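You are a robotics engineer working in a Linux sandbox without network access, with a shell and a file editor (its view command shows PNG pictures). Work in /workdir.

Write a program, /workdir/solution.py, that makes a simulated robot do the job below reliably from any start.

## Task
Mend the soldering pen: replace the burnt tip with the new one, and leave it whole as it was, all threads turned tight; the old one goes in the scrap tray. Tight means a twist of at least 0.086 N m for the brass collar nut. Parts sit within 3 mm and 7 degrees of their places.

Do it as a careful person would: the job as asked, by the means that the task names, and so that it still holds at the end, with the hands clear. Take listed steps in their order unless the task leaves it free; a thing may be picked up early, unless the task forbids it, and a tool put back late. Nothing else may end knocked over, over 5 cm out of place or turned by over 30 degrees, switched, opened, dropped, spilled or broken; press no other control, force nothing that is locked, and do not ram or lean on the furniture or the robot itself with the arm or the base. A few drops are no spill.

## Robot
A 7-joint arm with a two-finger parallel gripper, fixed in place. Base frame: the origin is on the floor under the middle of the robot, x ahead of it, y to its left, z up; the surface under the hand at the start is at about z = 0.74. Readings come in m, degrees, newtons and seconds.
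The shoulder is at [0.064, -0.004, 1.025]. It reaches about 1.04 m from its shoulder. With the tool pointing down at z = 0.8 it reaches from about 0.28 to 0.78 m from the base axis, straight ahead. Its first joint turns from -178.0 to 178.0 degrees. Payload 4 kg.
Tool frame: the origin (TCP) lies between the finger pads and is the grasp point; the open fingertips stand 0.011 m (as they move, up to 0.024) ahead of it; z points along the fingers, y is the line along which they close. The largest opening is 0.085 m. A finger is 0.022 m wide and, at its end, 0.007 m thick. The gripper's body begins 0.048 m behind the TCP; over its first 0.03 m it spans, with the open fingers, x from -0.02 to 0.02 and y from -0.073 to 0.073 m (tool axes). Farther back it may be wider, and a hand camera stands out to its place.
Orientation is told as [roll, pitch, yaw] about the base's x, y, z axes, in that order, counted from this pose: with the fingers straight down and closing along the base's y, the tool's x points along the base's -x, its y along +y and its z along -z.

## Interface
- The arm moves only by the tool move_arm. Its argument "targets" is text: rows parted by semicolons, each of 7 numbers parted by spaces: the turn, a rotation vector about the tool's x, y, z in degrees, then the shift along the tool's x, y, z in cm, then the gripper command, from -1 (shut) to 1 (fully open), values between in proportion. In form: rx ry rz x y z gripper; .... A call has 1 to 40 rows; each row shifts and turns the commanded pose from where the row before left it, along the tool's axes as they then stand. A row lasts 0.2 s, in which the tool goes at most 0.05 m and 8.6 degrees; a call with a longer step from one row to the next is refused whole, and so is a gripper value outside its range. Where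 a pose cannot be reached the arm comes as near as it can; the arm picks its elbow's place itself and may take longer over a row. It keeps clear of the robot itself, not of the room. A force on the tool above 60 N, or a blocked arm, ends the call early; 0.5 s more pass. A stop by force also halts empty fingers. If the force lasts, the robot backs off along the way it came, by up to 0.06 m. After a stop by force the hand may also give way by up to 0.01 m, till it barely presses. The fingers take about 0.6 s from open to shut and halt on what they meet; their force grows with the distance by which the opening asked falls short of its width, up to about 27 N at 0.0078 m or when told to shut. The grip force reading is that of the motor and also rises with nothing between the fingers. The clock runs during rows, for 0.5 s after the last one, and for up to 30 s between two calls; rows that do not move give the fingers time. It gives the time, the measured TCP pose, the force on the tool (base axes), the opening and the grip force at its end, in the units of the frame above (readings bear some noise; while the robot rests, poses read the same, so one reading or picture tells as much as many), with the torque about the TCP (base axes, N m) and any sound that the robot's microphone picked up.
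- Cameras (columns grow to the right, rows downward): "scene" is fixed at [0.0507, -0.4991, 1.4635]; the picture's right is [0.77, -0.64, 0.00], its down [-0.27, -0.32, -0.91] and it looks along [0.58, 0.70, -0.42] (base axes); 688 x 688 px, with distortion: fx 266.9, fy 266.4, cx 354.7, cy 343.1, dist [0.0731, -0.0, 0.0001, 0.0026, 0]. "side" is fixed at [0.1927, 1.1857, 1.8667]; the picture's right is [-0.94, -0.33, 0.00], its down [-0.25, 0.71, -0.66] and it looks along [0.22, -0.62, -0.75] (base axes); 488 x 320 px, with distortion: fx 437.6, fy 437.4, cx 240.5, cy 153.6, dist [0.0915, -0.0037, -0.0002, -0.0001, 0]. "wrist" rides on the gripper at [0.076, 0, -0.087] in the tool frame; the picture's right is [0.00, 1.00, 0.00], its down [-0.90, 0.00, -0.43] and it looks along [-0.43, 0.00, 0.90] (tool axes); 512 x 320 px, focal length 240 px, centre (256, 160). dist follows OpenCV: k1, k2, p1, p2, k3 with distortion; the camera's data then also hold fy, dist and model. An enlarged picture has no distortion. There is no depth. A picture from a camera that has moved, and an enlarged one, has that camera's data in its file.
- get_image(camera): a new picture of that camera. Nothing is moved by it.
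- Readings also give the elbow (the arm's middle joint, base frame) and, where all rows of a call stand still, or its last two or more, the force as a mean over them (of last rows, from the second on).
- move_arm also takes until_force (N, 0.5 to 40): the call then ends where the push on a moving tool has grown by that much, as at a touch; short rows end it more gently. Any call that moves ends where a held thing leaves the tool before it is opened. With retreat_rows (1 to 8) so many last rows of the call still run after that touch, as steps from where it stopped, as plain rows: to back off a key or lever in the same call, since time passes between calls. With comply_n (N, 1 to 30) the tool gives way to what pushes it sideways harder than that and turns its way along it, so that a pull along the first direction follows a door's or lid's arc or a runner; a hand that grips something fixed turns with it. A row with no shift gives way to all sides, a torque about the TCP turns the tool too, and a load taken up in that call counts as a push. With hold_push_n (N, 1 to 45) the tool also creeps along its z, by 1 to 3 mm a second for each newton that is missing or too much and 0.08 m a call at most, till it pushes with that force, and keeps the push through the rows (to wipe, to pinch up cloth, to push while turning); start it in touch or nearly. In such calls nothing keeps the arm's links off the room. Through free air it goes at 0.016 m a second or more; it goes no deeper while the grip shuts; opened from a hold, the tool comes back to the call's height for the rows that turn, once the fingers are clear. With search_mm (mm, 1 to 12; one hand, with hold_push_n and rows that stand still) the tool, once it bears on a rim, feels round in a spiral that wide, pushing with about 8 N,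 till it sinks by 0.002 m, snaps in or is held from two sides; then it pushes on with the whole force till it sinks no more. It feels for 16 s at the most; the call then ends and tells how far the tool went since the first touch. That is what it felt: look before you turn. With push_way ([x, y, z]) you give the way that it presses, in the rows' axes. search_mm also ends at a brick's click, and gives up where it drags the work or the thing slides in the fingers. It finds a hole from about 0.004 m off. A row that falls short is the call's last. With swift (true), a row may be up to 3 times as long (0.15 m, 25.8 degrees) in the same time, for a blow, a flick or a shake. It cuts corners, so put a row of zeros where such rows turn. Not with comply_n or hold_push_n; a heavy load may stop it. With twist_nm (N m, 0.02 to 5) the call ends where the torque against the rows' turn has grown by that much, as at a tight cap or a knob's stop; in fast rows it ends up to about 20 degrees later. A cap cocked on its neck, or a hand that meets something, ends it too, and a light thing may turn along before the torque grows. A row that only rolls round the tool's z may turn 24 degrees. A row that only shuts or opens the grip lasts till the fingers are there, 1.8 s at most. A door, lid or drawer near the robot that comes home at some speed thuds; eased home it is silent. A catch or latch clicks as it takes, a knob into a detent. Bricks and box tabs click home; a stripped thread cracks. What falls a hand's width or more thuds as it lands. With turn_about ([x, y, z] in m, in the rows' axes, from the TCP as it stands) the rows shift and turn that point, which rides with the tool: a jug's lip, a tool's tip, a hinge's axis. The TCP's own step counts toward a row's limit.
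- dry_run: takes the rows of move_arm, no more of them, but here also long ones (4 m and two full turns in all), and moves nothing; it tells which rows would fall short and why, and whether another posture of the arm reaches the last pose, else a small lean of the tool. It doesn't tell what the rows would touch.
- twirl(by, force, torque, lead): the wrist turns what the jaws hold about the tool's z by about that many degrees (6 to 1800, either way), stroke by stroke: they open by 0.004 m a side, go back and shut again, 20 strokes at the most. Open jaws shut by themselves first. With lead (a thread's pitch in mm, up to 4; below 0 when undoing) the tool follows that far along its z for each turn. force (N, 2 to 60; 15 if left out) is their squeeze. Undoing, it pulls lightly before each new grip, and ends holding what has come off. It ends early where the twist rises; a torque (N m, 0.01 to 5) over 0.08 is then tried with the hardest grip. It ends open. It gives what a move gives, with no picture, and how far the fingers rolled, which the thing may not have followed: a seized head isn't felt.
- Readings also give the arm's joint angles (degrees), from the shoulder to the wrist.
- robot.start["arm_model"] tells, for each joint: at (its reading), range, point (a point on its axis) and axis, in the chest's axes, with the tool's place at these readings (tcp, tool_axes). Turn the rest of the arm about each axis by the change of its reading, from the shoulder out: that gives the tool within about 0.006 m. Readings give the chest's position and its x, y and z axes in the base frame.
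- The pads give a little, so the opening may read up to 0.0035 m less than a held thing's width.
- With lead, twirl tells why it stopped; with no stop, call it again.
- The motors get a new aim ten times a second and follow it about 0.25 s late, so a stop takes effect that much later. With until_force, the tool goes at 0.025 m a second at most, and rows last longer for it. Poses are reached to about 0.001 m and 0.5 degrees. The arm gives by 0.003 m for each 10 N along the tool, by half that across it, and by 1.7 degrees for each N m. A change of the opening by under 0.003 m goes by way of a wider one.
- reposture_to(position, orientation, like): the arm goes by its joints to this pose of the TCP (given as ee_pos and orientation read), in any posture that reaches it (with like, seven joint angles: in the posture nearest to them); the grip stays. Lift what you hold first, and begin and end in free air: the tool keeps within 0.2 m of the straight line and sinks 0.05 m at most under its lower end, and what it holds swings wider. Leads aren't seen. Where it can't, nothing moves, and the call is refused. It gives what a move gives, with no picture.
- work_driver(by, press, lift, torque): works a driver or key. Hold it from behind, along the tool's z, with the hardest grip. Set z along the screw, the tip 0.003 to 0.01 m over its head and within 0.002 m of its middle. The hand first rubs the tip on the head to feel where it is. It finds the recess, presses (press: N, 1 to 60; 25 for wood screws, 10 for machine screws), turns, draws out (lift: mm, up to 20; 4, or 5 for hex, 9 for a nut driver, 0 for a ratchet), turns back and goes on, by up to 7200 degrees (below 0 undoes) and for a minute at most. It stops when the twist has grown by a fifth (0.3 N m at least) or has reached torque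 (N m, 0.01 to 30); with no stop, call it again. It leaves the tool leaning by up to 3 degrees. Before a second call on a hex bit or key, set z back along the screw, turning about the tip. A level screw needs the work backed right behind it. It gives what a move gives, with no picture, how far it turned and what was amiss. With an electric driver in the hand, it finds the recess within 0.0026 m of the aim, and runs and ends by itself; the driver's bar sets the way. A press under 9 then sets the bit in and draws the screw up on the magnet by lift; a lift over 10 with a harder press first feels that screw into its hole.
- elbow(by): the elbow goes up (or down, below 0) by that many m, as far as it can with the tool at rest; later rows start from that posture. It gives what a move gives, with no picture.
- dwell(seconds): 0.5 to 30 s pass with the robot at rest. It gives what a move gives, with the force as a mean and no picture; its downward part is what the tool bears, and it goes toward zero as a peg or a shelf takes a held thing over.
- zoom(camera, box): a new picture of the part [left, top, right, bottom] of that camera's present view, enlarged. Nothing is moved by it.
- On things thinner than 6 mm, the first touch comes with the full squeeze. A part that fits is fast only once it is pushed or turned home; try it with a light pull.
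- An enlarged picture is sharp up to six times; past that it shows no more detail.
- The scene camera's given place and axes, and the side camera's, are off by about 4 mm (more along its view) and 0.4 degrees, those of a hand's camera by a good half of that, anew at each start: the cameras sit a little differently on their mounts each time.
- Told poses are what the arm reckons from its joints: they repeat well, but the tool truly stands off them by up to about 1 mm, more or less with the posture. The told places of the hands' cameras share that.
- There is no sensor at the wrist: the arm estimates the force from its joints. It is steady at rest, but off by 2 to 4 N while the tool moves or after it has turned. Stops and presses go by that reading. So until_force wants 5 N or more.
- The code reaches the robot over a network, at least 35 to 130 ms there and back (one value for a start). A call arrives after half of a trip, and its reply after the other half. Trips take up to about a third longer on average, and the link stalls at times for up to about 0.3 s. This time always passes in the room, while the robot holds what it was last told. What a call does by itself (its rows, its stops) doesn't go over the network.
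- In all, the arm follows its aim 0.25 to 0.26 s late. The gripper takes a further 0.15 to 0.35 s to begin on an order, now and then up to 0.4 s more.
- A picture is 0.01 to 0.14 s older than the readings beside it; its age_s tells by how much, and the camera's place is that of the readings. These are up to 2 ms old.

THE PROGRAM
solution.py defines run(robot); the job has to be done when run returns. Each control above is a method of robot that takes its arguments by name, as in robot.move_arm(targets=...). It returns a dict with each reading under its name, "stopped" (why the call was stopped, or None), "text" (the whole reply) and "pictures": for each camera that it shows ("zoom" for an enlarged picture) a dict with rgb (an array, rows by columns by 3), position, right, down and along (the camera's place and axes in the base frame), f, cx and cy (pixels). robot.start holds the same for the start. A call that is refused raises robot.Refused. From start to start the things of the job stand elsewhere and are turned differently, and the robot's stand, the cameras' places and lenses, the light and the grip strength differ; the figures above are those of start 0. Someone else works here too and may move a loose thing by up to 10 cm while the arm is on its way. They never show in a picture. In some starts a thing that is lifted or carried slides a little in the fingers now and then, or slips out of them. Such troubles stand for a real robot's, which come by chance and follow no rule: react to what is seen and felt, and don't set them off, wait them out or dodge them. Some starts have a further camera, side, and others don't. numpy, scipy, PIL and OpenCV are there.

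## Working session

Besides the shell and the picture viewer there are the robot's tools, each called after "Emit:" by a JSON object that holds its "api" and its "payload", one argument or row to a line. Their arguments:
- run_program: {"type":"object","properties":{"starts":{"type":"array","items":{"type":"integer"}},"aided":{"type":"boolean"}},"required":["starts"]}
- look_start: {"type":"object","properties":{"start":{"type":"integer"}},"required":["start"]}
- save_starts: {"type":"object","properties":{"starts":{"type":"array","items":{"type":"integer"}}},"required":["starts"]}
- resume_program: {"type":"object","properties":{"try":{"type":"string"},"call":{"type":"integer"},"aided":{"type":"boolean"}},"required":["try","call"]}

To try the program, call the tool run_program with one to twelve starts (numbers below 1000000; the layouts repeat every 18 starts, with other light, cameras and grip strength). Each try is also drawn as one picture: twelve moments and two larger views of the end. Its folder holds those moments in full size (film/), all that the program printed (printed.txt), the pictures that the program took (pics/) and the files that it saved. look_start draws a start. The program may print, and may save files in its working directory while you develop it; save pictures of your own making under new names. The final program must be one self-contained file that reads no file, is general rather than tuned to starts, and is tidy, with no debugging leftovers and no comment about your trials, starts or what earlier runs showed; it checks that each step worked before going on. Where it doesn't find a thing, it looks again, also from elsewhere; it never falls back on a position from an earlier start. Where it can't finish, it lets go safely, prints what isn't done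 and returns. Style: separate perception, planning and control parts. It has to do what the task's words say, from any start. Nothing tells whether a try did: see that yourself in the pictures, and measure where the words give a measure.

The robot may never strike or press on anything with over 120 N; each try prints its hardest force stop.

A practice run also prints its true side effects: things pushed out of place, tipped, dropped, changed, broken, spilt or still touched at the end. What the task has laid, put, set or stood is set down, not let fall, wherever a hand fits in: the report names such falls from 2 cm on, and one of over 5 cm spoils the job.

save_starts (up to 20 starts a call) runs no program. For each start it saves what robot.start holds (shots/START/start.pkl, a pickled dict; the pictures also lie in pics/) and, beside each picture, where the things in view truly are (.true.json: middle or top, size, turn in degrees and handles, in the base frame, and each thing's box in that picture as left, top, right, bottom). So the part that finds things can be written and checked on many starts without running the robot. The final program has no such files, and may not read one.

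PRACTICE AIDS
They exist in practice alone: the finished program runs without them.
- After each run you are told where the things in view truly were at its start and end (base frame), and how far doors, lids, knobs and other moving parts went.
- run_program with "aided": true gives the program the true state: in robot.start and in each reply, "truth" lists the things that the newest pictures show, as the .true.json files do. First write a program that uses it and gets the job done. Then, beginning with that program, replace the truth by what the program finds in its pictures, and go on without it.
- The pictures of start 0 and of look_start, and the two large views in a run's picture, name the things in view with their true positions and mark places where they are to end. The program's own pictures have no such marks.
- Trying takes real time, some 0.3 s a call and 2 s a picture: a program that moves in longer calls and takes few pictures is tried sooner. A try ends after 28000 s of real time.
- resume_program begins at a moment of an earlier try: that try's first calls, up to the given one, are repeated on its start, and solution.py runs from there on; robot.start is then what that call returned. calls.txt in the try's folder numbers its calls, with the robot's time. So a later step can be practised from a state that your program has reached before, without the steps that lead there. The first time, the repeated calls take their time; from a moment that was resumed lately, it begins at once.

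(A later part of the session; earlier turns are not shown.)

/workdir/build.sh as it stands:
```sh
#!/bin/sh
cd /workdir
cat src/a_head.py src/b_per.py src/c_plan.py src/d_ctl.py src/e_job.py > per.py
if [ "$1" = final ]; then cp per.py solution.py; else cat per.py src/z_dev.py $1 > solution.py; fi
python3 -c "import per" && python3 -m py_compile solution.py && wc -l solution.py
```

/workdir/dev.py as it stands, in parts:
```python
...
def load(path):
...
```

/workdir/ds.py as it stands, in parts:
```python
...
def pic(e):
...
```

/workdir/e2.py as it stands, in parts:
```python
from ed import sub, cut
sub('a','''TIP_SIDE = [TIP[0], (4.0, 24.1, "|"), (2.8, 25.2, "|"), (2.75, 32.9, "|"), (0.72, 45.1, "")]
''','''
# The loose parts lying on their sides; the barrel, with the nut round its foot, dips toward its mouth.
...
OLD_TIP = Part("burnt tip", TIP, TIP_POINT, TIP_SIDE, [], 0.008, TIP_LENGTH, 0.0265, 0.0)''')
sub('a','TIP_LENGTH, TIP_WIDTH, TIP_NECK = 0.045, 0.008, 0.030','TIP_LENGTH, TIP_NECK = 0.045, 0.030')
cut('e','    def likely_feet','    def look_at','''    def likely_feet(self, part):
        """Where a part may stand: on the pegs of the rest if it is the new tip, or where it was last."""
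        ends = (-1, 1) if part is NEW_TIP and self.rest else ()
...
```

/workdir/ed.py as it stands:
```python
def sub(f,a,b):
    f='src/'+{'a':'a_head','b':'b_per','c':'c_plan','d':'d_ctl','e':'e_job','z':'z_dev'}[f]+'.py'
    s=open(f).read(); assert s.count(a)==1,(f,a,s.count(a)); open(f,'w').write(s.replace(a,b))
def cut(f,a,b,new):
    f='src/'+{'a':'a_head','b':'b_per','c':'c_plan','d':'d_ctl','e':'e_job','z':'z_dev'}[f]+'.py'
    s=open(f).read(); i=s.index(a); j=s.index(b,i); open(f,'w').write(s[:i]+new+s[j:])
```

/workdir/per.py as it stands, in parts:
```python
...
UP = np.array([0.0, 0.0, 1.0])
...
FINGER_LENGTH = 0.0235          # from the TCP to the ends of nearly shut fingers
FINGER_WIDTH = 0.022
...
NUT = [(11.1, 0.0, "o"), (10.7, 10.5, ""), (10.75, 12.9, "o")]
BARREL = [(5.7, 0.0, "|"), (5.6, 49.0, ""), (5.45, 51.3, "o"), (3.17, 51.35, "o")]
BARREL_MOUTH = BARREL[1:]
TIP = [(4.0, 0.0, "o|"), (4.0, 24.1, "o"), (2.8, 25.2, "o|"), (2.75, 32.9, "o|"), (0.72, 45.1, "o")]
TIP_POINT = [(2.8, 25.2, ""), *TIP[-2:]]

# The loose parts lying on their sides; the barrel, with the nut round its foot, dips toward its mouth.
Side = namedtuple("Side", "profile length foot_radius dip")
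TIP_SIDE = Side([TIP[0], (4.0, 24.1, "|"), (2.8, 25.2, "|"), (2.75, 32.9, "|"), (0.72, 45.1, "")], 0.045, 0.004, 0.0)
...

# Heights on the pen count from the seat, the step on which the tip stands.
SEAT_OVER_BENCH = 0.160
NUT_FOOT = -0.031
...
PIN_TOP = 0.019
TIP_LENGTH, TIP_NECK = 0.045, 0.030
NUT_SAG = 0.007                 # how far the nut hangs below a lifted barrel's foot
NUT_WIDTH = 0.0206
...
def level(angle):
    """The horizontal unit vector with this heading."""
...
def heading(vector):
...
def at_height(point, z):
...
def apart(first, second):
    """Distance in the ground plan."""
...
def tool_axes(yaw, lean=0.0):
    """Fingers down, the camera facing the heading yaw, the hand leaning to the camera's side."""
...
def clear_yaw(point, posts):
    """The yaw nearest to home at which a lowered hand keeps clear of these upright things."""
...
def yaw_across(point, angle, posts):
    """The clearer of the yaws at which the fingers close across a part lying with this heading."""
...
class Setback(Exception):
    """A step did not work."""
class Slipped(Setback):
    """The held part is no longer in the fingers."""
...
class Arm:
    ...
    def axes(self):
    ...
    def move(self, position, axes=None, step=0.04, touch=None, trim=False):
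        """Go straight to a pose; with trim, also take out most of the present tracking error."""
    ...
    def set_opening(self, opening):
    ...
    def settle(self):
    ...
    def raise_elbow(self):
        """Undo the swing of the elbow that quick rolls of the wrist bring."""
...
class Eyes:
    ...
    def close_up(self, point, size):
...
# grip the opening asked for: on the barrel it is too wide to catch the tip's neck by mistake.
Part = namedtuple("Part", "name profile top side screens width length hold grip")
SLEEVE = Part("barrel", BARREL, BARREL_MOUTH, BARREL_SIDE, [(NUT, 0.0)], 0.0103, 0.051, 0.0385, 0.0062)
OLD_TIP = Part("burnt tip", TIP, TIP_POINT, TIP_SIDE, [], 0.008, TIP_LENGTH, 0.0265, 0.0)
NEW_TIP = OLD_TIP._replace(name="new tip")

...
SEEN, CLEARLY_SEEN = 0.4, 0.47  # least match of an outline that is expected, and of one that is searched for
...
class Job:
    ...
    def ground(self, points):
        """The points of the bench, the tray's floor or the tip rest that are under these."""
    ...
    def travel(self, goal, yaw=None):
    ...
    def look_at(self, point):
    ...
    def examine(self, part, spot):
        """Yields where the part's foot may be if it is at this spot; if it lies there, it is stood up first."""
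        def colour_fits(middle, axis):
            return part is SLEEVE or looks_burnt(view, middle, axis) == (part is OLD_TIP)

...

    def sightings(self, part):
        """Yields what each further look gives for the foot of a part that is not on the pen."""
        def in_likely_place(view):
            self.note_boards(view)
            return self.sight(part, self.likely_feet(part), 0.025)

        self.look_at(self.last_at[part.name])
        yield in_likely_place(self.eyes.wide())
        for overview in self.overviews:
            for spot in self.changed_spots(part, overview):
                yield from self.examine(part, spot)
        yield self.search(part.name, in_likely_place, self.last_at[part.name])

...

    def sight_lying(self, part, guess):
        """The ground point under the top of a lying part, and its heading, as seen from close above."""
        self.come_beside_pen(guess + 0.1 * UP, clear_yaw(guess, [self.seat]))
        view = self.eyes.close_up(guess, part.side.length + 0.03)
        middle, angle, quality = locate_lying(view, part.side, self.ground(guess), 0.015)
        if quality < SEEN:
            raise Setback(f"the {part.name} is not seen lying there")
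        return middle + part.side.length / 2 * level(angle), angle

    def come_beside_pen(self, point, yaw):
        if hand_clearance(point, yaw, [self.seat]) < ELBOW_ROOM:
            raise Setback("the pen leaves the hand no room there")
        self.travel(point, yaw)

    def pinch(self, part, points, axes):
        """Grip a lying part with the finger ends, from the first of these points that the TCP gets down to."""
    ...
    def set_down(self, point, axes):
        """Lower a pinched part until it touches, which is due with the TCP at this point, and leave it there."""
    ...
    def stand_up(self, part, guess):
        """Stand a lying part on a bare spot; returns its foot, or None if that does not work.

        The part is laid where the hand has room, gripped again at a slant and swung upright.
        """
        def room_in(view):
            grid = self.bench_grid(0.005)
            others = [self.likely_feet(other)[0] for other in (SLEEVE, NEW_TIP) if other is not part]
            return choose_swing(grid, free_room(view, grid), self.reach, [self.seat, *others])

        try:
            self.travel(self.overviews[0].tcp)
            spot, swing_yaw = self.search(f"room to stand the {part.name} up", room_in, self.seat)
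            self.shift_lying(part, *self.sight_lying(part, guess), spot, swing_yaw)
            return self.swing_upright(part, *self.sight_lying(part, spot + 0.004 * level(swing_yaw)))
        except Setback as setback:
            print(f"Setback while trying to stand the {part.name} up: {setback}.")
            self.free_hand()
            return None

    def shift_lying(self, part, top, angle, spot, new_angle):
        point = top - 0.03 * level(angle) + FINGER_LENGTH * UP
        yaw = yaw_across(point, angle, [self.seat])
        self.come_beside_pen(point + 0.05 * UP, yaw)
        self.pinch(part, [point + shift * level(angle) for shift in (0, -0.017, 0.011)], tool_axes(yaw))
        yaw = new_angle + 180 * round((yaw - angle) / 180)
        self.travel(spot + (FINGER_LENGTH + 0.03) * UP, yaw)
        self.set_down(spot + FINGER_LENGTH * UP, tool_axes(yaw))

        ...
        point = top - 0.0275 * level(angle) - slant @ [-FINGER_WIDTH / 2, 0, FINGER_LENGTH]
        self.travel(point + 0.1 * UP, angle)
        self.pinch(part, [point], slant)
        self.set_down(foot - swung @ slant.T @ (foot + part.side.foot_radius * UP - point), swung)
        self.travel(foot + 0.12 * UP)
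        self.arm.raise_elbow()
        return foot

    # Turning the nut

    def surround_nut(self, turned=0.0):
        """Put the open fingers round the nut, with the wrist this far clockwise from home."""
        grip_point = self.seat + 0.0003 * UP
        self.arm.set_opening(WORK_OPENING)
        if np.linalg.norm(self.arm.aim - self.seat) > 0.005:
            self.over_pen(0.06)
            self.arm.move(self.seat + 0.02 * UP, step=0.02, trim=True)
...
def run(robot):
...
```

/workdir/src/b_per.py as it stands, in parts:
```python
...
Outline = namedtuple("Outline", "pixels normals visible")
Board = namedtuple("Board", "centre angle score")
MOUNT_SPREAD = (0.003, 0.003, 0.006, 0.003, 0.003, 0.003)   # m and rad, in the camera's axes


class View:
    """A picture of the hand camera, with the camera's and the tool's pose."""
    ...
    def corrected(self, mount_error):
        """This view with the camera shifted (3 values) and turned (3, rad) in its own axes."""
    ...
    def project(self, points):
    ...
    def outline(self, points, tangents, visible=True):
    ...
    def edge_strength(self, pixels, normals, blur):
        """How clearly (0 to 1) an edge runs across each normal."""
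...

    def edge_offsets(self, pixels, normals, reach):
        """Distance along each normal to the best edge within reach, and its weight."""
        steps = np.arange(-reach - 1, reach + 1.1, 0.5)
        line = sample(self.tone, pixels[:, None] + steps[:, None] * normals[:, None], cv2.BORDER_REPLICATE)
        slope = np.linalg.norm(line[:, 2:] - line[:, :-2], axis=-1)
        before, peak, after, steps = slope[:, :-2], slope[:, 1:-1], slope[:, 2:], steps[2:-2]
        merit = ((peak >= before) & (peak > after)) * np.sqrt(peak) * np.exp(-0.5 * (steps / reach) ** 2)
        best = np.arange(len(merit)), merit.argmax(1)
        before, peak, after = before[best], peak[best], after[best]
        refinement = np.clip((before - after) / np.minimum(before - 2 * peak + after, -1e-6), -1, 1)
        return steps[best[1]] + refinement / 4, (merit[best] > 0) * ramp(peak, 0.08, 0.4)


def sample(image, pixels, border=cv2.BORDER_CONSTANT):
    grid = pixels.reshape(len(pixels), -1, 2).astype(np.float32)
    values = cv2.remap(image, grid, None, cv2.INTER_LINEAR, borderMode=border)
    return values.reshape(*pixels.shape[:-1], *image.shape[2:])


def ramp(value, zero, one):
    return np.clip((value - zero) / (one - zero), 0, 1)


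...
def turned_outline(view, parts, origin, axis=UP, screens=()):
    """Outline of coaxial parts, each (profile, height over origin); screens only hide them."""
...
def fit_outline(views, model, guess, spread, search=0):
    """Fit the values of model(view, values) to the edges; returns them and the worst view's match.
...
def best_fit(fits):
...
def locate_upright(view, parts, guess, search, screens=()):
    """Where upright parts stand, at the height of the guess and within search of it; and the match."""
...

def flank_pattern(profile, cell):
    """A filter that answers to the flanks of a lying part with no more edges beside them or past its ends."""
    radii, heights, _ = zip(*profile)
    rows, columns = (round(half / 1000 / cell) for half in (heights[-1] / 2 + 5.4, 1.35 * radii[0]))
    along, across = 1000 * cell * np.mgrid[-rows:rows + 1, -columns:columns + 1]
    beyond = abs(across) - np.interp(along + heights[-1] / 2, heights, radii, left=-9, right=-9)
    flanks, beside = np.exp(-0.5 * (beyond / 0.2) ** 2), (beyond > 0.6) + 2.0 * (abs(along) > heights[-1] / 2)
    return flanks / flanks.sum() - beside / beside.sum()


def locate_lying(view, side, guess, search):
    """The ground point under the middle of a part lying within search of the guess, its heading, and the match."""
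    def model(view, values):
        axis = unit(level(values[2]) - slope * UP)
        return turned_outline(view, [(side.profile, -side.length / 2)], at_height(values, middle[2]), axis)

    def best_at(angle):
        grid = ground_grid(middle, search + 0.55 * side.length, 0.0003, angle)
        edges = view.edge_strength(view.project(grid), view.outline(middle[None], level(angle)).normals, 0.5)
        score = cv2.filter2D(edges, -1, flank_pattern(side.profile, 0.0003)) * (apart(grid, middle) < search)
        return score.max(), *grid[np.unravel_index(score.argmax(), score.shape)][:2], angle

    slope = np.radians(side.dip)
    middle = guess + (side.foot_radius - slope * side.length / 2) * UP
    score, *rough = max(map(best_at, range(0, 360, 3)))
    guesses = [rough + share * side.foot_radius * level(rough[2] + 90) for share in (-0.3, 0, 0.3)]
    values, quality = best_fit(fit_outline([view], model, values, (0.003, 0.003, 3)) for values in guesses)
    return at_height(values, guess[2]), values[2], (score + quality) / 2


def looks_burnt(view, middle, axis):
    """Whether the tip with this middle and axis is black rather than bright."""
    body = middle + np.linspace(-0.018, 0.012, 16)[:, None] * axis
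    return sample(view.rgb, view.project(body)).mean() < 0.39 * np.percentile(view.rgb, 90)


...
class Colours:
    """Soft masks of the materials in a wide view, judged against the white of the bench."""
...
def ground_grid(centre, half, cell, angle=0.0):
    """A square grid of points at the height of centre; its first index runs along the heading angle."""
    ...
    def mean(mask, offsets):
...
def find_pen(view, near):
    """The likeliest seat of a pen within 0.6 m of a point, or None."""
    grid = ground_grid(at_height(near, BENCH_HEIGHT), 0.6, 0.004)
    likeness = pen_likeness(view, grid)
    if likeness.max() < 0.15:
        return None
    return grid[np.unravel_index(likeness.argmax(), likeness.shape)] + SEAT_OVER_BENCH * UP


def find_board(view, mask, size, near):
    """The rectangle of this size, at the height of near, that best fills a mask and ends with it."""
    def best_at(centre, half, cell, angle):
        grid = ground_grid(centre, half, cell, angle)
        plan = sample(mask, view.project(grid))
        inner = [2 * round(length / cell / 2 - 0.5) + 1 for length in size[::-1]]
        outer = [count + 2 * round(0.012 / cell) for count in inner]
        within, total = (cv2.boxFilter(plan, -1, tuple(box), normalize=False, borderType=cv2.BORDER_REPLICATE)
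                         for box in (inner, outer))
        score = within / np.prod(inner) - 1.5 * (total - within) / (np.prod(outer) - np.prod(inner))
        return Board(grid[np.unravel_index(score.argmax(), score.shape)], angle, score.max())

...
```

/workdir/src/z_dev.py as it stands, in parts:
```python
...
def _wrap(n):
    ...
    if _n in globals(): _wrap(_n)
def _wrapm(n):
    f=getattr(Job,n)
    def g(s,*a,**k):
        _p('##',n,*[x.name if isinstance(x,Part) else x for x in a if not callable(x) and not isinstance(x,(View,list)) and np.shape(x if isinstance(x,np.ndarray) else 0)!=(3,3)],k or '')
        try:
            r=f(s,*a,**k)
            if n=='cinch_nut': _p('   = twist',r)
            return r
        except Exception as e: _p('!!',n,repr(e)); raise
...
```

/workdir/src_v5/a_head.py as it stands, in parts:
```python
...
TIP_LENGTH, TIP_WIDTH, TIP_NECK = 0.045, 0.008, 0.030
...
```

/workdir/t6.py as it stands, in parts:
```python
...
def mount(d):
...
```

View /tmp/a.png

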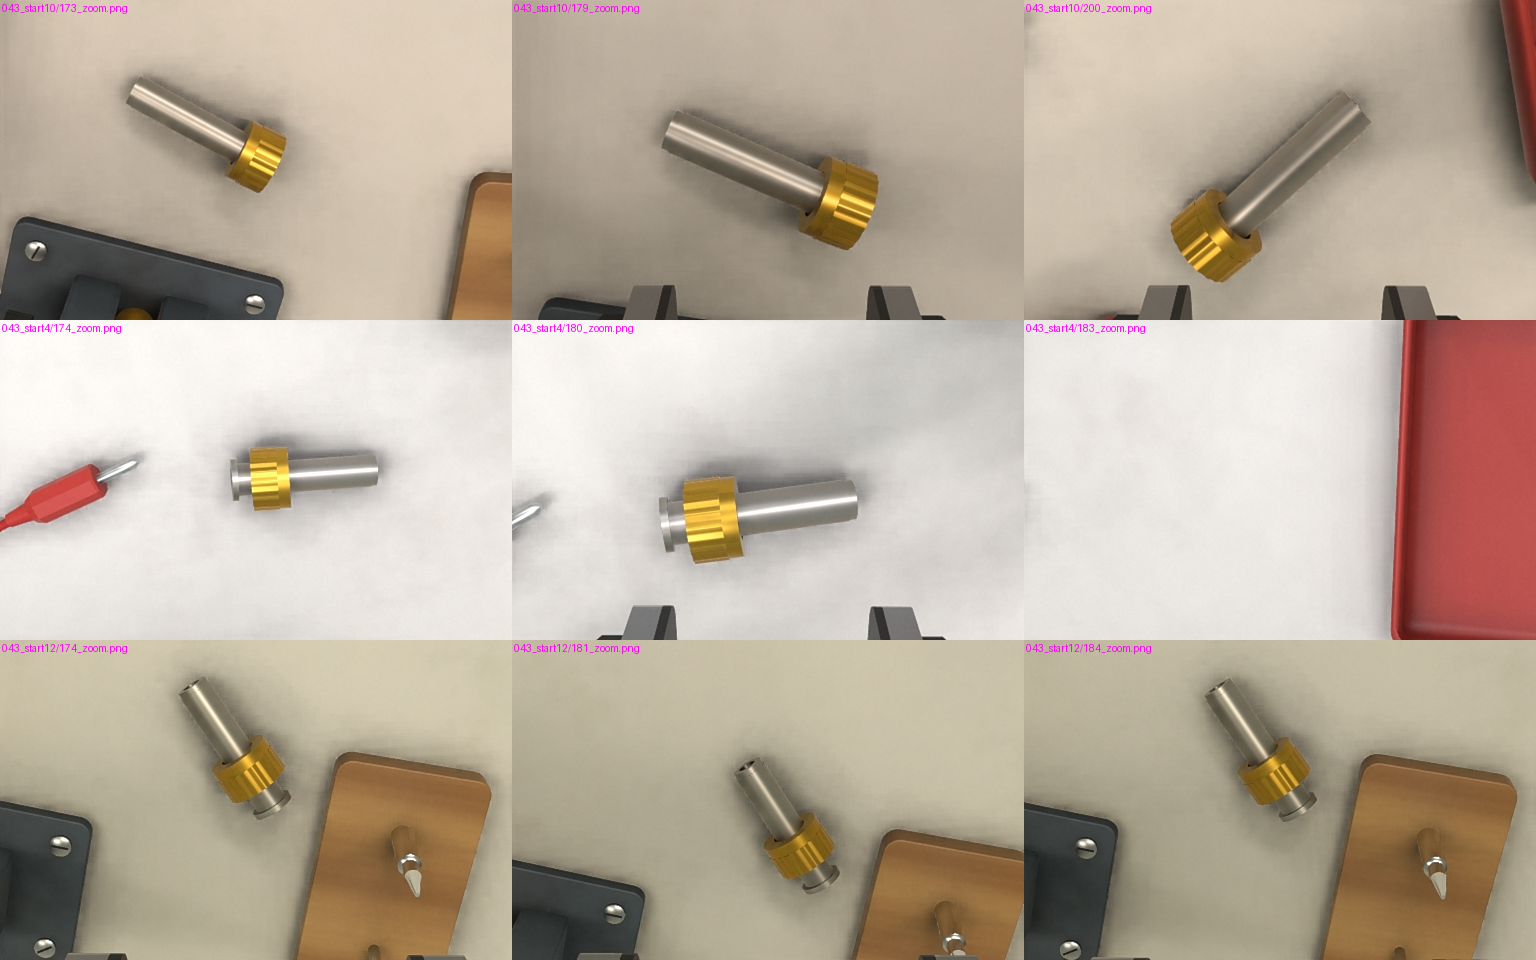

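```bash
cd /workdir && cat > e5.py <<'E'
from ed import sub, cut
cut('a','\n# The loose parts lying','\n# Heights on the pen','''TIP_SIDE = [TIP[0], (4.0, 24.1, "|"), (2.8, 25.2, "|"), (2.75, 32.9, "|"), (0.72, 45.1, "")]
''')
sub('a','TIP_LENGTH, TIP_NECK = 0.045, 0.030','TIP_LENGTH, TIP_WIDTH, TIP_NECK = 0.045, 0.008, 0.030\nBARREL_LENGTH, BARREL_WIDTH = 0.051, 0.0103\nBARREL_DIP = 6.0                # of a lying barrel, whose foot the nut props up')
sub('b','''Board = namedtuple("Board", "centre angle score")
''','''Board = namedtuple("Board", "centre angle score")
Lying = namedtuple("Lying", "foot waist angle dip score")  # foot and waist, the spot to grip, as ground points
''')
cut('b','def flank_pattern','def looks_burnt','''def flank_pattern(cell):
    """A filter that answers to the flanks of a lying tip with no more edges beside them or past its ends."""
    radii, heights, _ = zip(*TIP)
    rows, columns = round(0.028 / cell), round(0.0054 / cell)
    along, across = 1000 * cell * np.mgrid[-rows:rows + 1, -columns:columns + 1]
    beyond = abs(across) - np.interp(along + heights[-1] / 2, heights, radii, left=-9, right=-9)
    flanks, beside = np.exp(-0.5 * (beyond / 0.2) ** 2), (beyond > 0.6) + 2.0 * (abs(along) > heights[-1] / 2)
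    return flanks / flanks.sum() - beside / beside.sum()


def streaks(view, grid, angle):
    """How clearly (0 to 1) an edge runs along this heading at each point of a small grid."""
    return view.edge_strength(view.project(grid), view.outline(grid.mean((0, 1))[None], level(angle)).normals, 0.5)


def locate_lying_tip(view, guess):
    """How a tip lies that has its middle within half its length of this ground point."""
    def model(view, values):
        return turned_outline(view, [(TIP_SIDE, -TIP_LENGTH / 2)], at_height(values, middle[2]), level(values[2]))

    def best_at(angle):
        grid = ground_grid(middle, 1.05 * TIP_LENGTH, cell, angle)
        score = cv2.filter2D(streaks(view, grid, angle), -1, pattern) * (apart(grid, middle) < TIP_LENGTH / 2)
        return score.max(), *peak(grid, score)[:2], angle

    middle, cell = guess + TIP_WIDTH / 2 * UP, 0.0003
    pattern = flank_pattern(cell)
    score, *rough = max(map(best_at, range(0, 360, 3)))
    guesses = [rough + aside * level(rough[2] + 90) for aside in (-0.0012, 0, 0.0012)]
    (*xy, angle), quality = best_fit(fit_outline([view], model, values, (0.003, 0.003, 3)) for values in guesses)
    foot = at_height(xy, guess[2]) - TIP_LENGTH / 2 * level(angle)
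    return Lying(foot, foot + TIP_LENGTH / 3 * level(angle), angle, 0.0, (score + quality) / 2)


def locate_lying_barrel(view, guess):
    """How the barrel lies near this ground point; it shows as a band of streaks that leads away from the brass nut."""
    def band(angle):
        axis = nut.centre + along[:, None, None] * (level(angle) - np.radians(BARREL_DIP) * UP)
        grid = axis + np.linspace(-0.5, 0.5, 21)[:, None] * BARREL_WIDTH * level(angle + 90)
        evidence = np.cumsum(streaks(view, grid, angle).mean(1) - 0.3)
        return evidence.max(), along[evidence.argmax()], angle

    nut = find_board(view, Colours(view).yellow, (0.016, 0.022), guess + NUT_WIDTH / 2 * UP)
    along, collar = np.arange(0.008, 0.054, 0.001), at_height(nut.centre, guess[2])
    evidence, mouth, angle = max(map(band, range(360)))
    return Lying(collar + (mouth - BARREL_LENGTH) * level(angle), collar + FINGER_WIDTH * level(angle),
                 angle, BARREL_DIP, nut.score * ramp(evidence, 0, 4))


''')
sub('b','''def looks_burnt(view, middle, axis):
    """Whether the tip with this middle and axis is black rather than bright."""
    body = middle + np.linspace(-0.018, 0.012, 16)[:, None] * axis''','''def looks_burnt(view, foot, axis):
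    """Whether the tip with this foot and axis is black rather than bright."""
    body = foot + np.linspace(0.1, 0.77, 16)[:, None] * TIP_LENGTH * axis''')
sub('b','''def ramp(value''','''def peak(grid, score):
    return grid[np.unravel_index(score.argmax(), score.shape)]


def ramp(value''')
sub('b','grid[np.unravel_index(likeness.argmax(), likeness.shape)]','peak(grid, likeness)')
sub('b','Board(grid[np.unravel_index(score.argmax(), score.shape)],','Board(peak(grid, score),')
s=open('src/b_per.py').read()
i=s.index('    def edge_offsets'); j=s.index('def sample(')
s=s[:i]+s[i:j].replace('peak','crest')+s[j:]
open('src/b_per.py','w').write(s)
cut('e','Part = namedtuple','NEW_TIP =','''Part = namedtuple("Part", "name profile top screens locate_lying width length hold grip")
SLEEVE = Part("barrel", BARREL, BARREL_MOUTH, [(NUT, 0.0)], locate_lying_barrel, BARREL_WIDTH, BARREL_LENGTH,
              hold=0.0385, grip=0.0062)
OLD_TIP = Part("burnt tip", TIP, TIP_POINT, [], locate_lying_tip, TIP_WIDTH, TIP_LENGTH, hold=0.0265, grip=0.0)
''')
cut('e','        def colour_fits','    def sightings','''        def colour_fits(foot, axis):
            return part is SLEEVE or looks_burnt(view, foot, axis) == (part is OLD_TIP)

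        self.look_at(spot)
        view = self.eyes.close_up(spot, 2 * part.length)
        foot, standing = locate_upright(view, [(part.profile, 0.0)], self.ground(spot), 0.025, part.screens)
        lying = part.locate_lying(view, self.ground(spot))
        if standing > SEEN and (part is SLEEVE or standing > lying.score) and colour_fits(foot, UP):
            yield foot
        if lying.score > SEEN and colour_fits(lying.foot + part.width / 2 * UP, level(lying.angle)):
            yield self.stand_up(part, lying.waist)

''')
cut('e','    def sight_lying','    def come_beside_pen','''    def sight_lying(self, part, guess):
        """How a part lies, as seen from close above."""
        self.come_beside_pen(guess + 0.1 * UP, clear_yaw(guess, [self.seat]))
        lying = part.locate_lying(self.eyes.close_up(guess, 1.75 * part.length), self.ground(guess))
        if lying.score < SEEN:
            raise Setback(f"the {part.name} is not seen lying there")
        return lying

''')
sub('e','*self.sight_lying(part, guess), spot','self.sight_lying(part, guess), spot')
sub('e','*self.sight_lying(part, spot + 0.004 * level(swing_yaw))','self.sight_lying(part, spot)')
cut('e','    def shift_lying','    # Turning the nut','''    def shift_lying(self, part, lying, spot, new_angle):
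        point = lying.waist + FINGER_LENGTH * UP
        yaw = yaw_across(point, lying.angle, [self.seat])
        self.come_beside_pen(point + 0.05 * UP, yaw)
        self.pinch(part, [point + shift * level(lying.angle) for shift in (0, -0.017, 0.011)], tool_axes(yaw))
        yaw = new_angle + 180 * round((yaw - lying.angle) / 180)
        self.travel(spot + (FINGER_LENGTH + 0.03) * UP, yaw)
        self.set_down(spot + FINGER_LENGTH * UP, tool_axes(yaw))

    def swing_upright(self, part, lying):
        slant, swung = tool_axes(lying.angle, lean=-55), tool_axes(lying.angle, lean=35 + lying.dip)
        point = lying.waist + 0.0025 * level(lying.angle) - slant @ [-FINGER_WIDTH / 2, 0, FINGER_LENGTH]
        sole = lying.foot + (part.width / 2 + np.radians(lying.dip) * part.length) * UP
        self.travel(point + 0.1 * UP, lying.angle)
        self.pinch(part, [point], slant)
        self.set_down(lying.foot - swung @ slant.T @ (sole - point), swung)
        self.travel(lying.foot + 0.12 * UP)
        self.arm.raise_elbow()
        return lying.foot

''')
sub('z',' locate_lying','')
sub('z','''def _wrapm(n):''','''for _n in('locate_lying_tip','locate_lying_barrel'): _wrap(_n)
SLEEVE=SLEEVE._replace(locate_lying=locate_lying_barrel); OLD_TIP=OLD_TIP._replace(locate_lying=locate_lying_tip); NEW_TIP=NEW_TIP._replace(locate_lying=locate_lying_tip)
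def _wrapm(n):''')
E
python3 e5.py && ./build.sh && cat > t25.py <<'E'
from t6 import *
import time
for pat in ('runs/02[6-9]*','runs/03[01]*','runs/04[23]*'):
  for d in sorted(glob.glob(pat)):
    if not os.path.exists(d+'/log.pkl'): continue
    try: L=ds.run(d)
    except Exception: continue
    me,seat=mount(d); seen=set(); out=[]; neg=[]
    for e in L:
        b=e['T'].get('bar')
        if b and e['tag'].endswith(('examine','sight_lying')):
            v=View(ds.pic(e)).corrected(me); px=v.project(np.array(b[0]))
            k=tuple(np.round(px/20))
            if k in seen: continue
            seen.add(k)
            c=v.eye+ (0.74-v.eye[2])/(r:=v.axes@np.r_[(np.array([256,160])-v.centre)/v.focal,1])[2]*r
            l=locate_lying_barrel(v,c)
            if b[2]>30 and 100<px[0]<410 and 60<px[1]<260:
                ta=heading(np.array(b[0])-e['T']['nut'][0]); er=l.foot+0.026*level(l.angle)-b[0]
                out.append(f"[{1000*er@level(l.angle):.1f} {1000*er@level(l.angle+90):.1f} {(l.angle-ta+180)%360-180:.0f} {l.score:.2f}]")
            else: neg.append(f"{l.score:.2f}"+('*' if -50<px[0]<560 and -50<px[1]<370 else ''))
    if out or neg: print(d[5:],*out,'NEG',*neg)
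E
python3 t25.py
```

```text
1439 solution.py
028_start42 NEG 0.00 0.00 0.00 0.00 0.00 0.00 0.00 0.00
028_start43 NEG 0.00 0.00 0.00 0.00
028_start45 NEG 0.00 0.00 0.00 0.00 0.00 0.00 0.00
028_start49 NEG 0.00 0.00
029_start43 NEG 0.00 0.00 0.00
029_start45 NEG 0.00 0.00 0.00 0.00 0.00 0.00 0.00 0.00
029_start49 NEG 0.00 0.00 0.00 0.00 0.00
029_start54 NEG 0.00 0.00 0.00 0.00
029_start55 NEG 0.00 0.00 0.00 0.00
030_start43 NEG 0.00 0.00 0.00
030_start44 NEG 0.00 0.00 0.00 0.00
030_start47 NEG 0.00 0.00 0.00 0.00 0.00
030_start48 NEG 0.00 0.00 0.00 0.00 0.00
030_start49 NEG 0.00 0.00 0.00 0.00 0.00 0.00
030_start50 NEG 0.00 0.00 0.00 0.00 0.00 0.00
030_start55 NEG 0.00 0.00 0.00 0.00 0.00
031_start0 [0.1 1.9 5 0.57] [-1.2 2.0 3 0.67] [-0.2 2.0 4 0.68] [-0.3 2.0 3 0.73] NEG 0.00* 0.00 0.00 0.00 0.00
031_start1 NEG 0.00* 0.00 0.00* 0.00 0.00 0.00* 0.00 0.00
031_start11 NEG 0.02 0.10 0.00 0.13 0.00 0.00 0.00 0.12 0.00 0.10 0.00 0.00 0.00 0.00 0.00 0.00
031_start2 NEG 0.00 0.00 0.00
031_start3 NEG 0.00 0.00 0.00
031_start4 NEG 0.01
031_start5 NEG 0.00*
031_start6 [-1.2 1.6 3 0.81] [-1.7 -0.4 -0 0.85] [-1.0 0.1 1 0.81] NEG 0.00
031_start8 NEG 0.00*
042_start0 NEG 0.01*
042_start1 NEG 0.02*
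042_start11 [1.5 -1.5 -2 0.75] [0.8 -2.9 -2 0.77] [2.6 0.9 0 0.73] [0.3 -4.0 -6 0.87] [-1.5 -3.7 -8 0.28] NEG
042_start2 NEG 0.00*
042_start3 [0.5 -0.7 -3 0.68] [0.4 -0.9 -3 0.65] [0.1 -1.3 -3 0.66] [0.8 -1.3 -3 0.68] [0.2 -0.2 2 0.57] [1.0 1.5 5 0.68] NEG 0.00 0.00 0.11
042_start6 [0.7 1.7 2 0.74] [0.5 1.3 2 0.66] [-0.9 -1.0 -2 0.70] NEG
042_start7 [1.2 -2.4 -8 0.64] [2.1 -1.3 -2 0.68] [1.2 -1.6 -4 0.66] NEG 0.00 0.00 0.00
042_start9 NEG 0.00*
043_start0 NEG 0.00*
043_start10 [0.9 0.2 3 0.60] [0.0 0.5 2 0.66] [-0.5 0.1 0 0.68] [-0.5 2.3 5 0.68] [-0.0 2.8 5 0.70] [-0.1 2.2 5 0.60] [-0.9 -0.4 0 0.66] [-0.2 2.5 4 0.64] NEG 0.00
043_start12 [-1.9 0.3 -4 0.79] [-2.6 1.2 -4 0.83] [-1.6 -0.0 -6 0.80] [-3.2 0.6 -3 0.84] NEG 0.30
043_start4 [0.4 -1.1 -7 0.60] [0.2 -1.7 -6 0.75] [0.8 -1.4 -6 0.62] [0.3 -1.5 -5 0.76] [0.7 -0.8 -6 0.61] [0.5 -1.1 -3 0.71] NEG 0.00 0.00 0.00 0.00 0.00 0.00 0.00 0.00 0.00 0.00 0.00 0.01 0.00 0.00 0.00 0.00 0.00 0.00 0.00 0.05 0.01 0.00 0.00 0.00 0.01 0.00
043_start9 NEG 0.00*
```

```bash
cd /workdir && cat > t30.py <<'E'
from t6 import *
R=[]
TUBE=[(5.7,8.0,"|"),(5.6,36.0,"")]
for pat in ('runs/031*','runs/04[23]*'):
  for d in sorted(glob.glob(pat)):
    L=ds.run(d); me,seat=mount(d); seen=set()
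    for e in L:
        b=e['T'].get('bar')
        if b and b[2]>30 and e['tag'].endswith(('examine','sight_lying')):
            v=View(ds.pic(e)).corrected(me); px=v.project(np.array(b[0])); k=tuple(np.round(px/20))
            if k in seen or not(100<px[0]<410 and 60<px[1]<260): continue
            seen.add(k); view=v; guess=at_height(b[0],0.74); ta=heading(np.array(b[0])-e['T']['nut'][0])
            nut = find_board(view, Colours(view).yellow, (0.016, 0.022), guess + NUT_WIDTH / 2 * UP)
            along=np.arange(0.008, 0.054, 0.001); row=[]
            for w in (0.5,0.6,0.7,0.85):
                def band(angle):
                    axis = nut.centre + along[:, None, None] * (level(angle) - np.radians(BARREL_DIP) * UP)
                    grid = axis + np.linspace(-w, w, 41)[:, None] * BARREL_WIDTH * level(angle + 90)
                    evidence = np.cumsum(streaks(view, grid, angle).mean(1) - 0.2)
                    return evidence.max(), along[evidence.argmax()], angle
                ev,mouth,a=max(map(band,range(360)))
                er=nut.centre+(mouth-0.025)*level(a)-b[0]
                row+=[ev,(a-ta+180)%360-180,1000*er@level(a+90),1000*er@level(a)]
            R.append([nut.score]+row)
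R=np.array(R); np.set_printoptions(precision=2,suppress=True,linewidth=200)
print(R.min(0)); print(R.max(0)); print(R.std(0))
E
python3 t30.py
```

```text
[  0.56   5.74 -11.46  -3.91  -2.14   5.9   -8.46  -2.79  -2.13   6.8   -5.46  -1.62  -2.14   7.45  -8.46  -2.13  -2.13]
[ 0.84 25.65  6.81  2.41  3.14 23.15  6.81  1.43  2.28 21.23  4.81  1.6   2.23 20.73  5.81  2.15  2.24]
[0.07 5.04 4.38 1.57 1.2  4.21 3.69 1.1  1.13 3.84 2.64 0.85 1.2  3.56 3.77 0.97 1.08]
```

```bash
cd /workdir && python3 - <<'E'
from ed import sub
sub('b','np.linspace(-0.5, 0.5, 21)','np.linspace(-0.7, 0.7, 41)')
sub('b','.mean(1) - 0.3)','.mean(1) - 0.2)')
E
cat > x_upb.py <<'E'

_bring=Job.bring; _S={'done':set()}
def bring(job,place):
    arm=job.arm; part=job.load.part; back=apart(place.foot,job.seat)<0.005; key=(part.name,back)
    if key not in _S['done'] and apart(arm.aim,place.foot)>0.02 and key in _S['todo']:
            _S['done'].add(key); rng=_S['rng']
            if not back: job.travel(at_height(place.foot,rng.uniform(0.85,0.95)),place.yaw)
            else: arm.move(at_height(arm.aim,rng.uniform(0.85,0.95)),step=0.02)
            d=heading(arm.aim-job.seat)+rng.uniform(-60,60)
            with suppress(Setback): arm.move(arm.aim,Rotation.from_rotvec(42*level(d+90),degrees=True).as_matrix()@arm.aim_axes)
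            o=arm.opening; arm.set_opening(0.018); arm.settle(); arm.settle(); arm.set_opening(o)
            print('INJECTED',key,arm.robot.n,*([arm.robot.T['bar'],arm.robot.T['nut']] if part is SLEEVE else [arm.robot.T['new']]))
            raise Slipped('injected')
    _bring(job,place)
Job.bring=bring
_run0=_run
def _run(robot):
    _S['rng']=rng=np.random.default_rng(int(abs(robot.start['ee_pos'][0])*1e4))
    _S['todo']=[('barrel',False),('barrel',True),('new tip',True)]; _S['todo'].pop(rng.integers(3))
    _run0(robot)
ATTEMPTS=4
E
./build.sh x_upb.py
```

```text
1460 solution.py
```

Emit:
{"api": "run_program", "payload": {
  "starts": [0,1,3,4,9,10,12,14],
  "aided": true
}}

```text
start 0: the program ran to its end; ended at 757 s after 502 calls; force stops 0; side effects: none; picture: runs/044_start0/film.png
truly, at the start (base frame, m): new tip middle [0.461, 0.588, 0.772], turned -84.0 degrees; steel barrel middle [0.5, 0.45, 0.902], turned -90.0 degrees; brass collar nut middle [0.5, 0.45, 0.875], turned -90.0 degrees; scrap top [0.395, 0.442, 0.744], turned -178.0 degrees; yellow patch plug middle [0.335, 0.124, 0.746], turned 0.0 degrees; blue patch plug middle [0.382, 0.134, 0.746], turned 0.0 degrees; red patch plug middle [0.476, 0.137, 0.746], turned 0.0 degrees; scrap tray middle [0.395, 0.442, 0.749], turned -178.0 degrees
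truly, at the end (base frame, m): new tip middle [0.5, 0.45, 0.922], turned -163.0 degrees; steel barrel middle [0.501, 0.45, 0.902], turned -21.0 degrees; brass collar nut middle [0.5, 0.45, 0.875], turned 169.0 degrees; burnt tip middle [0.392, 0.445, 0.748], turned -80.0 degrees; scrap top [0.395, 0.444, 0.744], turned -178.0 degrees; scrap tray middle [0.395, 0.444, 0.749], turned -178.0 degrees; blue patch plug middle [0.382, 0.134, 0.746], turned 0.0 degrees; red patch plug middle [0.476, 0.137, 0.746], turned 0.0 degrees; yellow patch plug middle [0.335, 0.124, 0.746], turned 0.0 degrees; wooden tip rest middle [0.531, 0.596, 0.751], turned -85.0 degrees
Setback while trying to take off the barrel: the part slipped out of the fingers.
INJECTED ('new tip', np.True_) 202 ([0.457, 0.539, 0.744], -133.0, 90)
Setback while trying to fit the new tip: injected.
INJECTED ('barrel', np.True_) 312 ([0.51, 0.355, 0.766], 7.0, 0) ([0.51, 0.355, 0.746], -138.0, 0)
Setback while trying to put the barrel back: injected.
Setback while trying to put the barrel back: the barrel slid down in the fingers.
end t 757.1 calls 502

start 1: the program ran to its end; ended at 643 s after 402 calls; force stops 0; side effects: none; picture: runs/044_start1/film.png
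truly, at the start (base frame, m): new tip middle [0.308, 0.626, 0.772], turned -100.0 degrees; steel barrel middle [0.45, 0.45, 0.902], turned -90.0 degrees; brass collar nut middle [0.45, 0.45, 0.875], turned -90.0 degrees; scrap top [0.416, 0.284, 0.744], turned -115.0 degrees; yellow patch plug middle [0.285, 0.124, 0.746], turned 0.0 degrees; blue patch plug middle [0.332, 0.134, 0.746], turned 0.0 degrees; scrap tray middle [0.416, 0.284, 0.749], turned -115.0 degrees
truly, at the end (base frame, m): new tip middle [0.45, 0.449, 0.922], turned 31.0 degrees; steel barrel middle [0.45, 0.449, 0.902], turned -59.0 degrees; brass collar nut middle [0.45, 0.45, 0.875], turned 23.0 degrees; burnt tip middle [0.409, 0.281, 0.748], turned -94.0 degrees; scrap top [0.416, 0.284, 0.744], turned -115.0 degrees; scrap tray middle [0.416, 0.284, 0.749], turned -115.0 degrees; blue patch plug middle [0.332, 0.134, 0.746], turned 0.0 degrees; red patch plug middle [0.426, 0.137, 0.746], turned 0.0 degrees; yellow patch plug middle [0.285, 0.124, 0.746], turned 0.0 degrees; wooden tip rest middle [0.377, 0.613, 0.751], turned -100.0 degrees; tip leaflet middle [0.711, 0.438, 0.873], turned -93.0 degrees
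INJECTED ('barrel', np.False_) 131 ([0.379, 0.481, 0.766], 29.0, 0) ([0.379, 0.481, 0.746], 146.0, 0)
Setback while trying to take off the barrel: injected.
INJECTED ('new tip', np.True_) 190 ([0.287, 0.504, 0.744], -48.0, 90)
Setback while trying to fit the new tip: injected.
end t 643.3 calls 402

start 3: the program ran to its end; ended at 697 s after 454 calls; force stops 0; side effects: none; picture: runs/044_start3/film.png
truly, at the start (base frame, m): new tip middle [0.382, 0.323, 0.772], turned -67.0 degrees; steel barrel middle [0.5, 0.25, 0.902], turned -90.0 degrees; brass collar nut middle [0.5, 0.25, 0.875], turned -90.0 degrees; scrap top [0.476, 0.098, 0.744], turned -99.0 degrees
truly, at the end (base frame, m): new tip middle [0.5, 0.25, 0.922], turned -79.0 degrees; steel barrel middle [0.499, 0.25, 0.902], turned 146.0 degrees; brass collar nut middle [0.5, 0.25, 0.875], turned 176.0 degrees; burnt tip middle [0.49, 0.115, 0.748], turned 131.0 degrees; scrap top [0.48, 0.109, 0.744], turned -99.0 degrees; scrap tray middle [0.48, 0.109, 0.749], turned -99.0 degrees; wooden tip rest middle [0.446, 0.35, 0.751], turned -67.0 degrees; tip leaflet middle [0.74, 0.229, 0.873], turned -100.0 degrees; blue patch plug middle [0.382, -0.066, 0.746], turned 0.0 degrees; red patch plug middle [0.476, -0.063, 0.746], turned 0.0 degrees
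Setback while trying to take off the barrel: the barrel slid down in the fingers.
INJECTED ('barrel', np.False_) 159 ([0.435, 0.272, 0.748], -119.0, 98) ([0.446, 0.265, 0.751], -130.0, 92)
Setback while trying to take off the barrel: injected.
INJECTED ('barrel', np.True_) 296 ([0.417, 0.168, 0.766], -137.0, 0) ([0.417, 0.168, 0.746], -80.0, 0)
Setback while trying to put the barrel back: injected.
end t 697.0 calls 454

start 4: the program ran to its end; ended at 706 s after 448 calls; force stops 0; side effects: none; picture: runs/044_start4/film.png
truly, at the start (base frame, m): new tip middle [0.352, 0.4, 0.772], turned -80.0 degrees; steel barrel middle [0.45, 0.3, 0.902], turned -90.0 degrees; brass collar nut middle [0.45, 0.3, 0.875], turned -90.0 degrees; burnt tip middle [0.45, 0.3, 0.922], turned -90.0 degrees; scrap top [0.369, 0.194, 0.744], turned -107.0 degrees; wooden tip rest middle [0.421, 0.411, 0.751], turned -80.0 degrees; scrap tray middle [0.369, 0.194, 0.749], turned -107.0 degrees
truly, at the end (base frame, m): new tip middle [0.451, 0.3, 0.922], turned 174.0 degrees; steel barrel middle [0.451, 0.3, 0.902], turned -16.0 degrees; brass collar nut middle [0.45, 0.3, 0.875], turned 142.0 degrees; burnt tip middle [0.363, 0.196, 0.748], turned -105.0 degrees; scrap top [0.369, 0.194, 0.744], turned -107.0 degrees; scrap tray middle [0.369, 0.194, 0.749], turned -107.0 degrees; wooden tip rest middle [0.421, 0.411, 0.751], turned -80.0 degrees; blue patch plug middle [0.332, -0.016, 0.746], turned 0.0 degrees; red patch plug middle [0.426, -0.013, 0.746], turned 0.0 degrees
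INJECTED ('barrel', np.False_) 129 ([0.42, 0.095, 0.748], 150.0, 96) ([0.41, 0.074, 0.75], -22.0, 90)
Setback while trying to take off the barrel: injected.
INJECTED ('new tip', np.True_) 231 ([0.379, 0.311, 0.744], -135.0, 90)
Setback while trying to fit the new tip: injected.
end t 705.9 calls 448

start 9: the program ran to its end; ended at 458 s after 319 calls; force stops 0; side effects: none; picture: runs/044_start9/film.png
truly, at the start (base frame, m): new tip middle [0.312, 0.514, 0.772], turned -77.0 degrees; steel barrel middle [0.4, 0.4, 0.902], turned -90.0 degrees; brass collar nut middle [0.4, 0.4, 0.875], turned -90.0 degrees; scrap top [0.287, 0.291, 0.744], turned -77.0 degrees; scrap tray middle [0.287, 0.291, 0.749], turned -77.0 degrees
truly, at the end (base frame, m): new tip middle [0.312, 0.514, 0.772], turned -77.0 degrees; steel barrel middle [0.464, 0.294, 0.748], turned 61.0 degrees; brass collar nut middle [0.447, 0.304, 0.751], turned -113.0 degrees; burnt tip middle [0.4, 0.4, 0.922], turned -90.0 degrees; scrap top [0.287, 0.291, 0.744], turned -77.0 degrees; black patch plug middle [0.423, -0.063, 0.746], turned 0.0 degrees; red patch plug middle [0.376, 0.087, 0.746], turned 0.0 degrees; red patch lead middle [0.376, -0.085, 0.743]; white patch plug middle [0.329, -0.066, 0.744], turned 0.0 degrees; wiring chart middle [0.749, -0.16, 0.873], turned -90.0 degrees; blue patch plug middle [0.282, 0.084, 0.746], turned 0.0 degrees; blue patch lead middle [0.282, -0.085, 0.743]; black patch lead middle [0.423, -0.235, 0.743]; yellow patch plug middle [0.235, 0.074, 0.746], turned 0.0 degrees
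INJECTED ('barrel', np.False_) 131 ([0.464, 0.294, 0.748], 61.0, 96) ([0.447, 0.304, 0.751], -113.0, 92)
Setback while trying to take off the barrel: injected.
Setback while trying to stand the barrel up: the barrel is not seen lying there.
Setback while trying to stand the barrel up: the barrel is not seen lying there.
Setback while trying to take off the barrel: the barrel was not found.
Setback while trying to stand the barrel up: the barrel is not seen lying there.
Setback while trying to stand the barrel up: the barrel is not seen lying there.
Setback while trying to take off the barrel: the barrel was not found.
Setback while trying to stand the barrel up: the barrel is not seen lying there.
Setback while trying to stand the barrel up: the barrel is not seen lying there.
Setback while trying to take off the barrel: the barrel was not found.
Not done: take off the barrel; put the burnt tip in the scrap tray; fit the new tip; put the barrel back; tighten the collar nut
end t 458.2 calls 319

start 10: the program ran to its end; ended at 536 s after 365 calls; force stops 0; side effects: none; picture: runs/044_start10/film.png
truly, at the start (base frame, m): new tip middle [0.375, 0.536, 0.772], turned -79.0 degrees; steel barrel middle [0.45, 0.4, 0.902], turned -90.0 degrees; brass collar nut middle [0.45, 0.4, 0.875], turned -90.0 degrees; scrap top [0.348, 0.272, 0.744], turned -90.0 degrees; scrap tray middle [0.348, 0.272, 0.749], turned -90.0 degrees; blue patch plug middle [0.332, 0.084, 0.746], turned 0.0 degrees; yellow patch plug middle [0.285, 0.074, 0.746], turned 0.0 degrees
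truly, at the end (base frame, m): new tip middle [0.451, 0.4, 0.922], turned -90.0 degrees; steel barrel middle [0.451, 0.4, 0.902], turned -61.0 degrees; brass collar nut middle [0.45, 0.4, 0.875], turned 97.0 degrees; burnt tip middle [0.339, 0.274, 0.748], turned -93.0 degrees; scrap top [0.348, 0.271, 0.744], turned -90.0 degrees; scrap tray middle [0.348, 0.271, 0.749], turned -90.0 degrees; blue patch plug middle [0.332, 0.084, 0.746], turned 0.0 degrees; tip leaflet middle [0.693, 0.359, 0.873], turned -92.0 degrees; red patch plug middle [0.426, 0.087, 0.746], turned 0.0 degrees; wooden tip rest middle [0.443, 0.55, 0.751], turned -79.0 degrees; yellow patch plug middle [0.285, 0.074, 0.746], turned 0.0 degrees
INJECTED ('barrel', np.False_) 131 ([0.401, 0.459, 0.766], 59.0, 0) ([0.401, 0.459, 0.746], -135.0, 0)
Setback while trying to take off the barrel: injected.
INJECTED ('barrel', np.True_) 229 ([0.398, 0.434, 0.766], 37.0, 0) ([0.397, 0.434, 0.746], -143.0, 0)
Setback while trying to put the barrel back: injected.
end t 535.7 calls 365

start 12: the program ran to its end; ended at 645 s after 407 calls; force stops 0; side effects: none; picture: runs/044_start12/film.png
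truly, at the start (base frame, m): new tip middle [0.396, 0.461, 0.772], turned -87.0 degrees; steel barrel middle [0.45, 0.3, 0.902], turned -90.0 degrees; brass collar nut middle [0.45, 0.3, 0.875], turned -90.0 degrees; burnt tip middle [0.45, 0.3, 0.922], turned -90.0 degrees; scrap top [0.439, 0.167, 0.744], turned -68.0 degrees
truly, at the end (base frame, m): new tip middle [0.45, 0.3, 0.922], turned 138.0 degrees; steel barrel middle [0.45, 0.3, 0.902], turned -71.0 degrees; brass collar nut middle [0.45, 0.3, 0.875], turned 106.0 degrees; burnt tip middle [0.432, 0.168, 0.748], turned -112.0 degrees; scrap top [0.439, 0.167, 0.744], turned -68.0 degrees; scrap tray middle [0.439, 0.167, 0.749], turned -68.0 degrees; wooden tip rest middle [0.465, 0.464, 0.751], turned -87.0 degrees; blue patch plug middle [0.332, -0.016, 0.746], turned 0.0 degrees; tip leaflet middle [0.709, 0.261, 0.873], turned -97.0 degrees; red patch plug middle [0.426, -0.013, 0.746], turned 0.0 degrees
INJECTED ('barrel', np.False_) 131 ([0.385, 0.351, 0.766], 23.0, 0) ([0.385, 0.351, 0.746], -139.0, 0)
Setback while trying to take off the barrel: injected.
INJECTED ('new tip', np.True_) 196 ([0.434, 0.452, 0.754], -93.0, 90)
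Setback while trying to fit the new tip: injected.
end t 644.5 calls 407

start 14: the program ran to its end; ended at 710 s after 446 calls; force stops 0; side effects: none; picture: runs/044_start14/film.png
truly, at the start (base frame, m): new tip middle [0.429, 0.544, 0.772], turned -103.0 degrees; steel barrel middle [0.55, 0.4, 0.902], turned -90.0 degrees; brass collar nut middle [0.55, 0.4, 0.875], turned -90.0 degrees; scrap top [0.466, 0.292, 0.744], turned -124.0 degrees; scrap tray middle [0.466, 0.292, 0.749], turned -124.0 degrees
truly, at the end (base frame, m): new tip middle [0.55, 0.4, 0.922], turned 2.0 degrees; steel barrel middle [0.551, 0.4, 0.902], turned -70.0 degrees; brass collar nut middle [0.55, 0.4, 0.875], turned 134.0 degrees; burnt tip middle [0.456, 0.293, 0.748], turned -96.0 degrees; scrap top [0.466, 0.291, 0.744], turned -124.0 degrees; scrap tray middle [0.466, 0.291, 0.749], turned -124.0 degrees; wooden tip rest middle [0.498, 0.529, 0.751], turned -104.0 degrees; blue patch plug middle [0.432, 0.084, 0.746], turned 0.0 degrees; tip leaflet middle [0.773, 0.37, 0.873], turned -96.0 degrees; red patch plug middle [0.526, 0.087, 0.746], turned 0.0 degrees; yellow patch plug middle [0.385, 0.074, 0.746], turned 0.0 degrees
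INJECTED ('barrel', np.False_) 131 ([0.529, 0.194, 0.766], -27.0, 0) ([0.529, 0.194, 0.746], -167.0, 0)
Setback while trying to take off the barrel: injected.
INJECTED ('new tip', np.True_) 190 ([0.44, 0.541, 0.754], -178.0, 90)
Setback while trying to fit the new tip: injected.
Setback while trying to stand the new tip up: the fingers missed the lying new tip.
end t 709.6 calls 446
```

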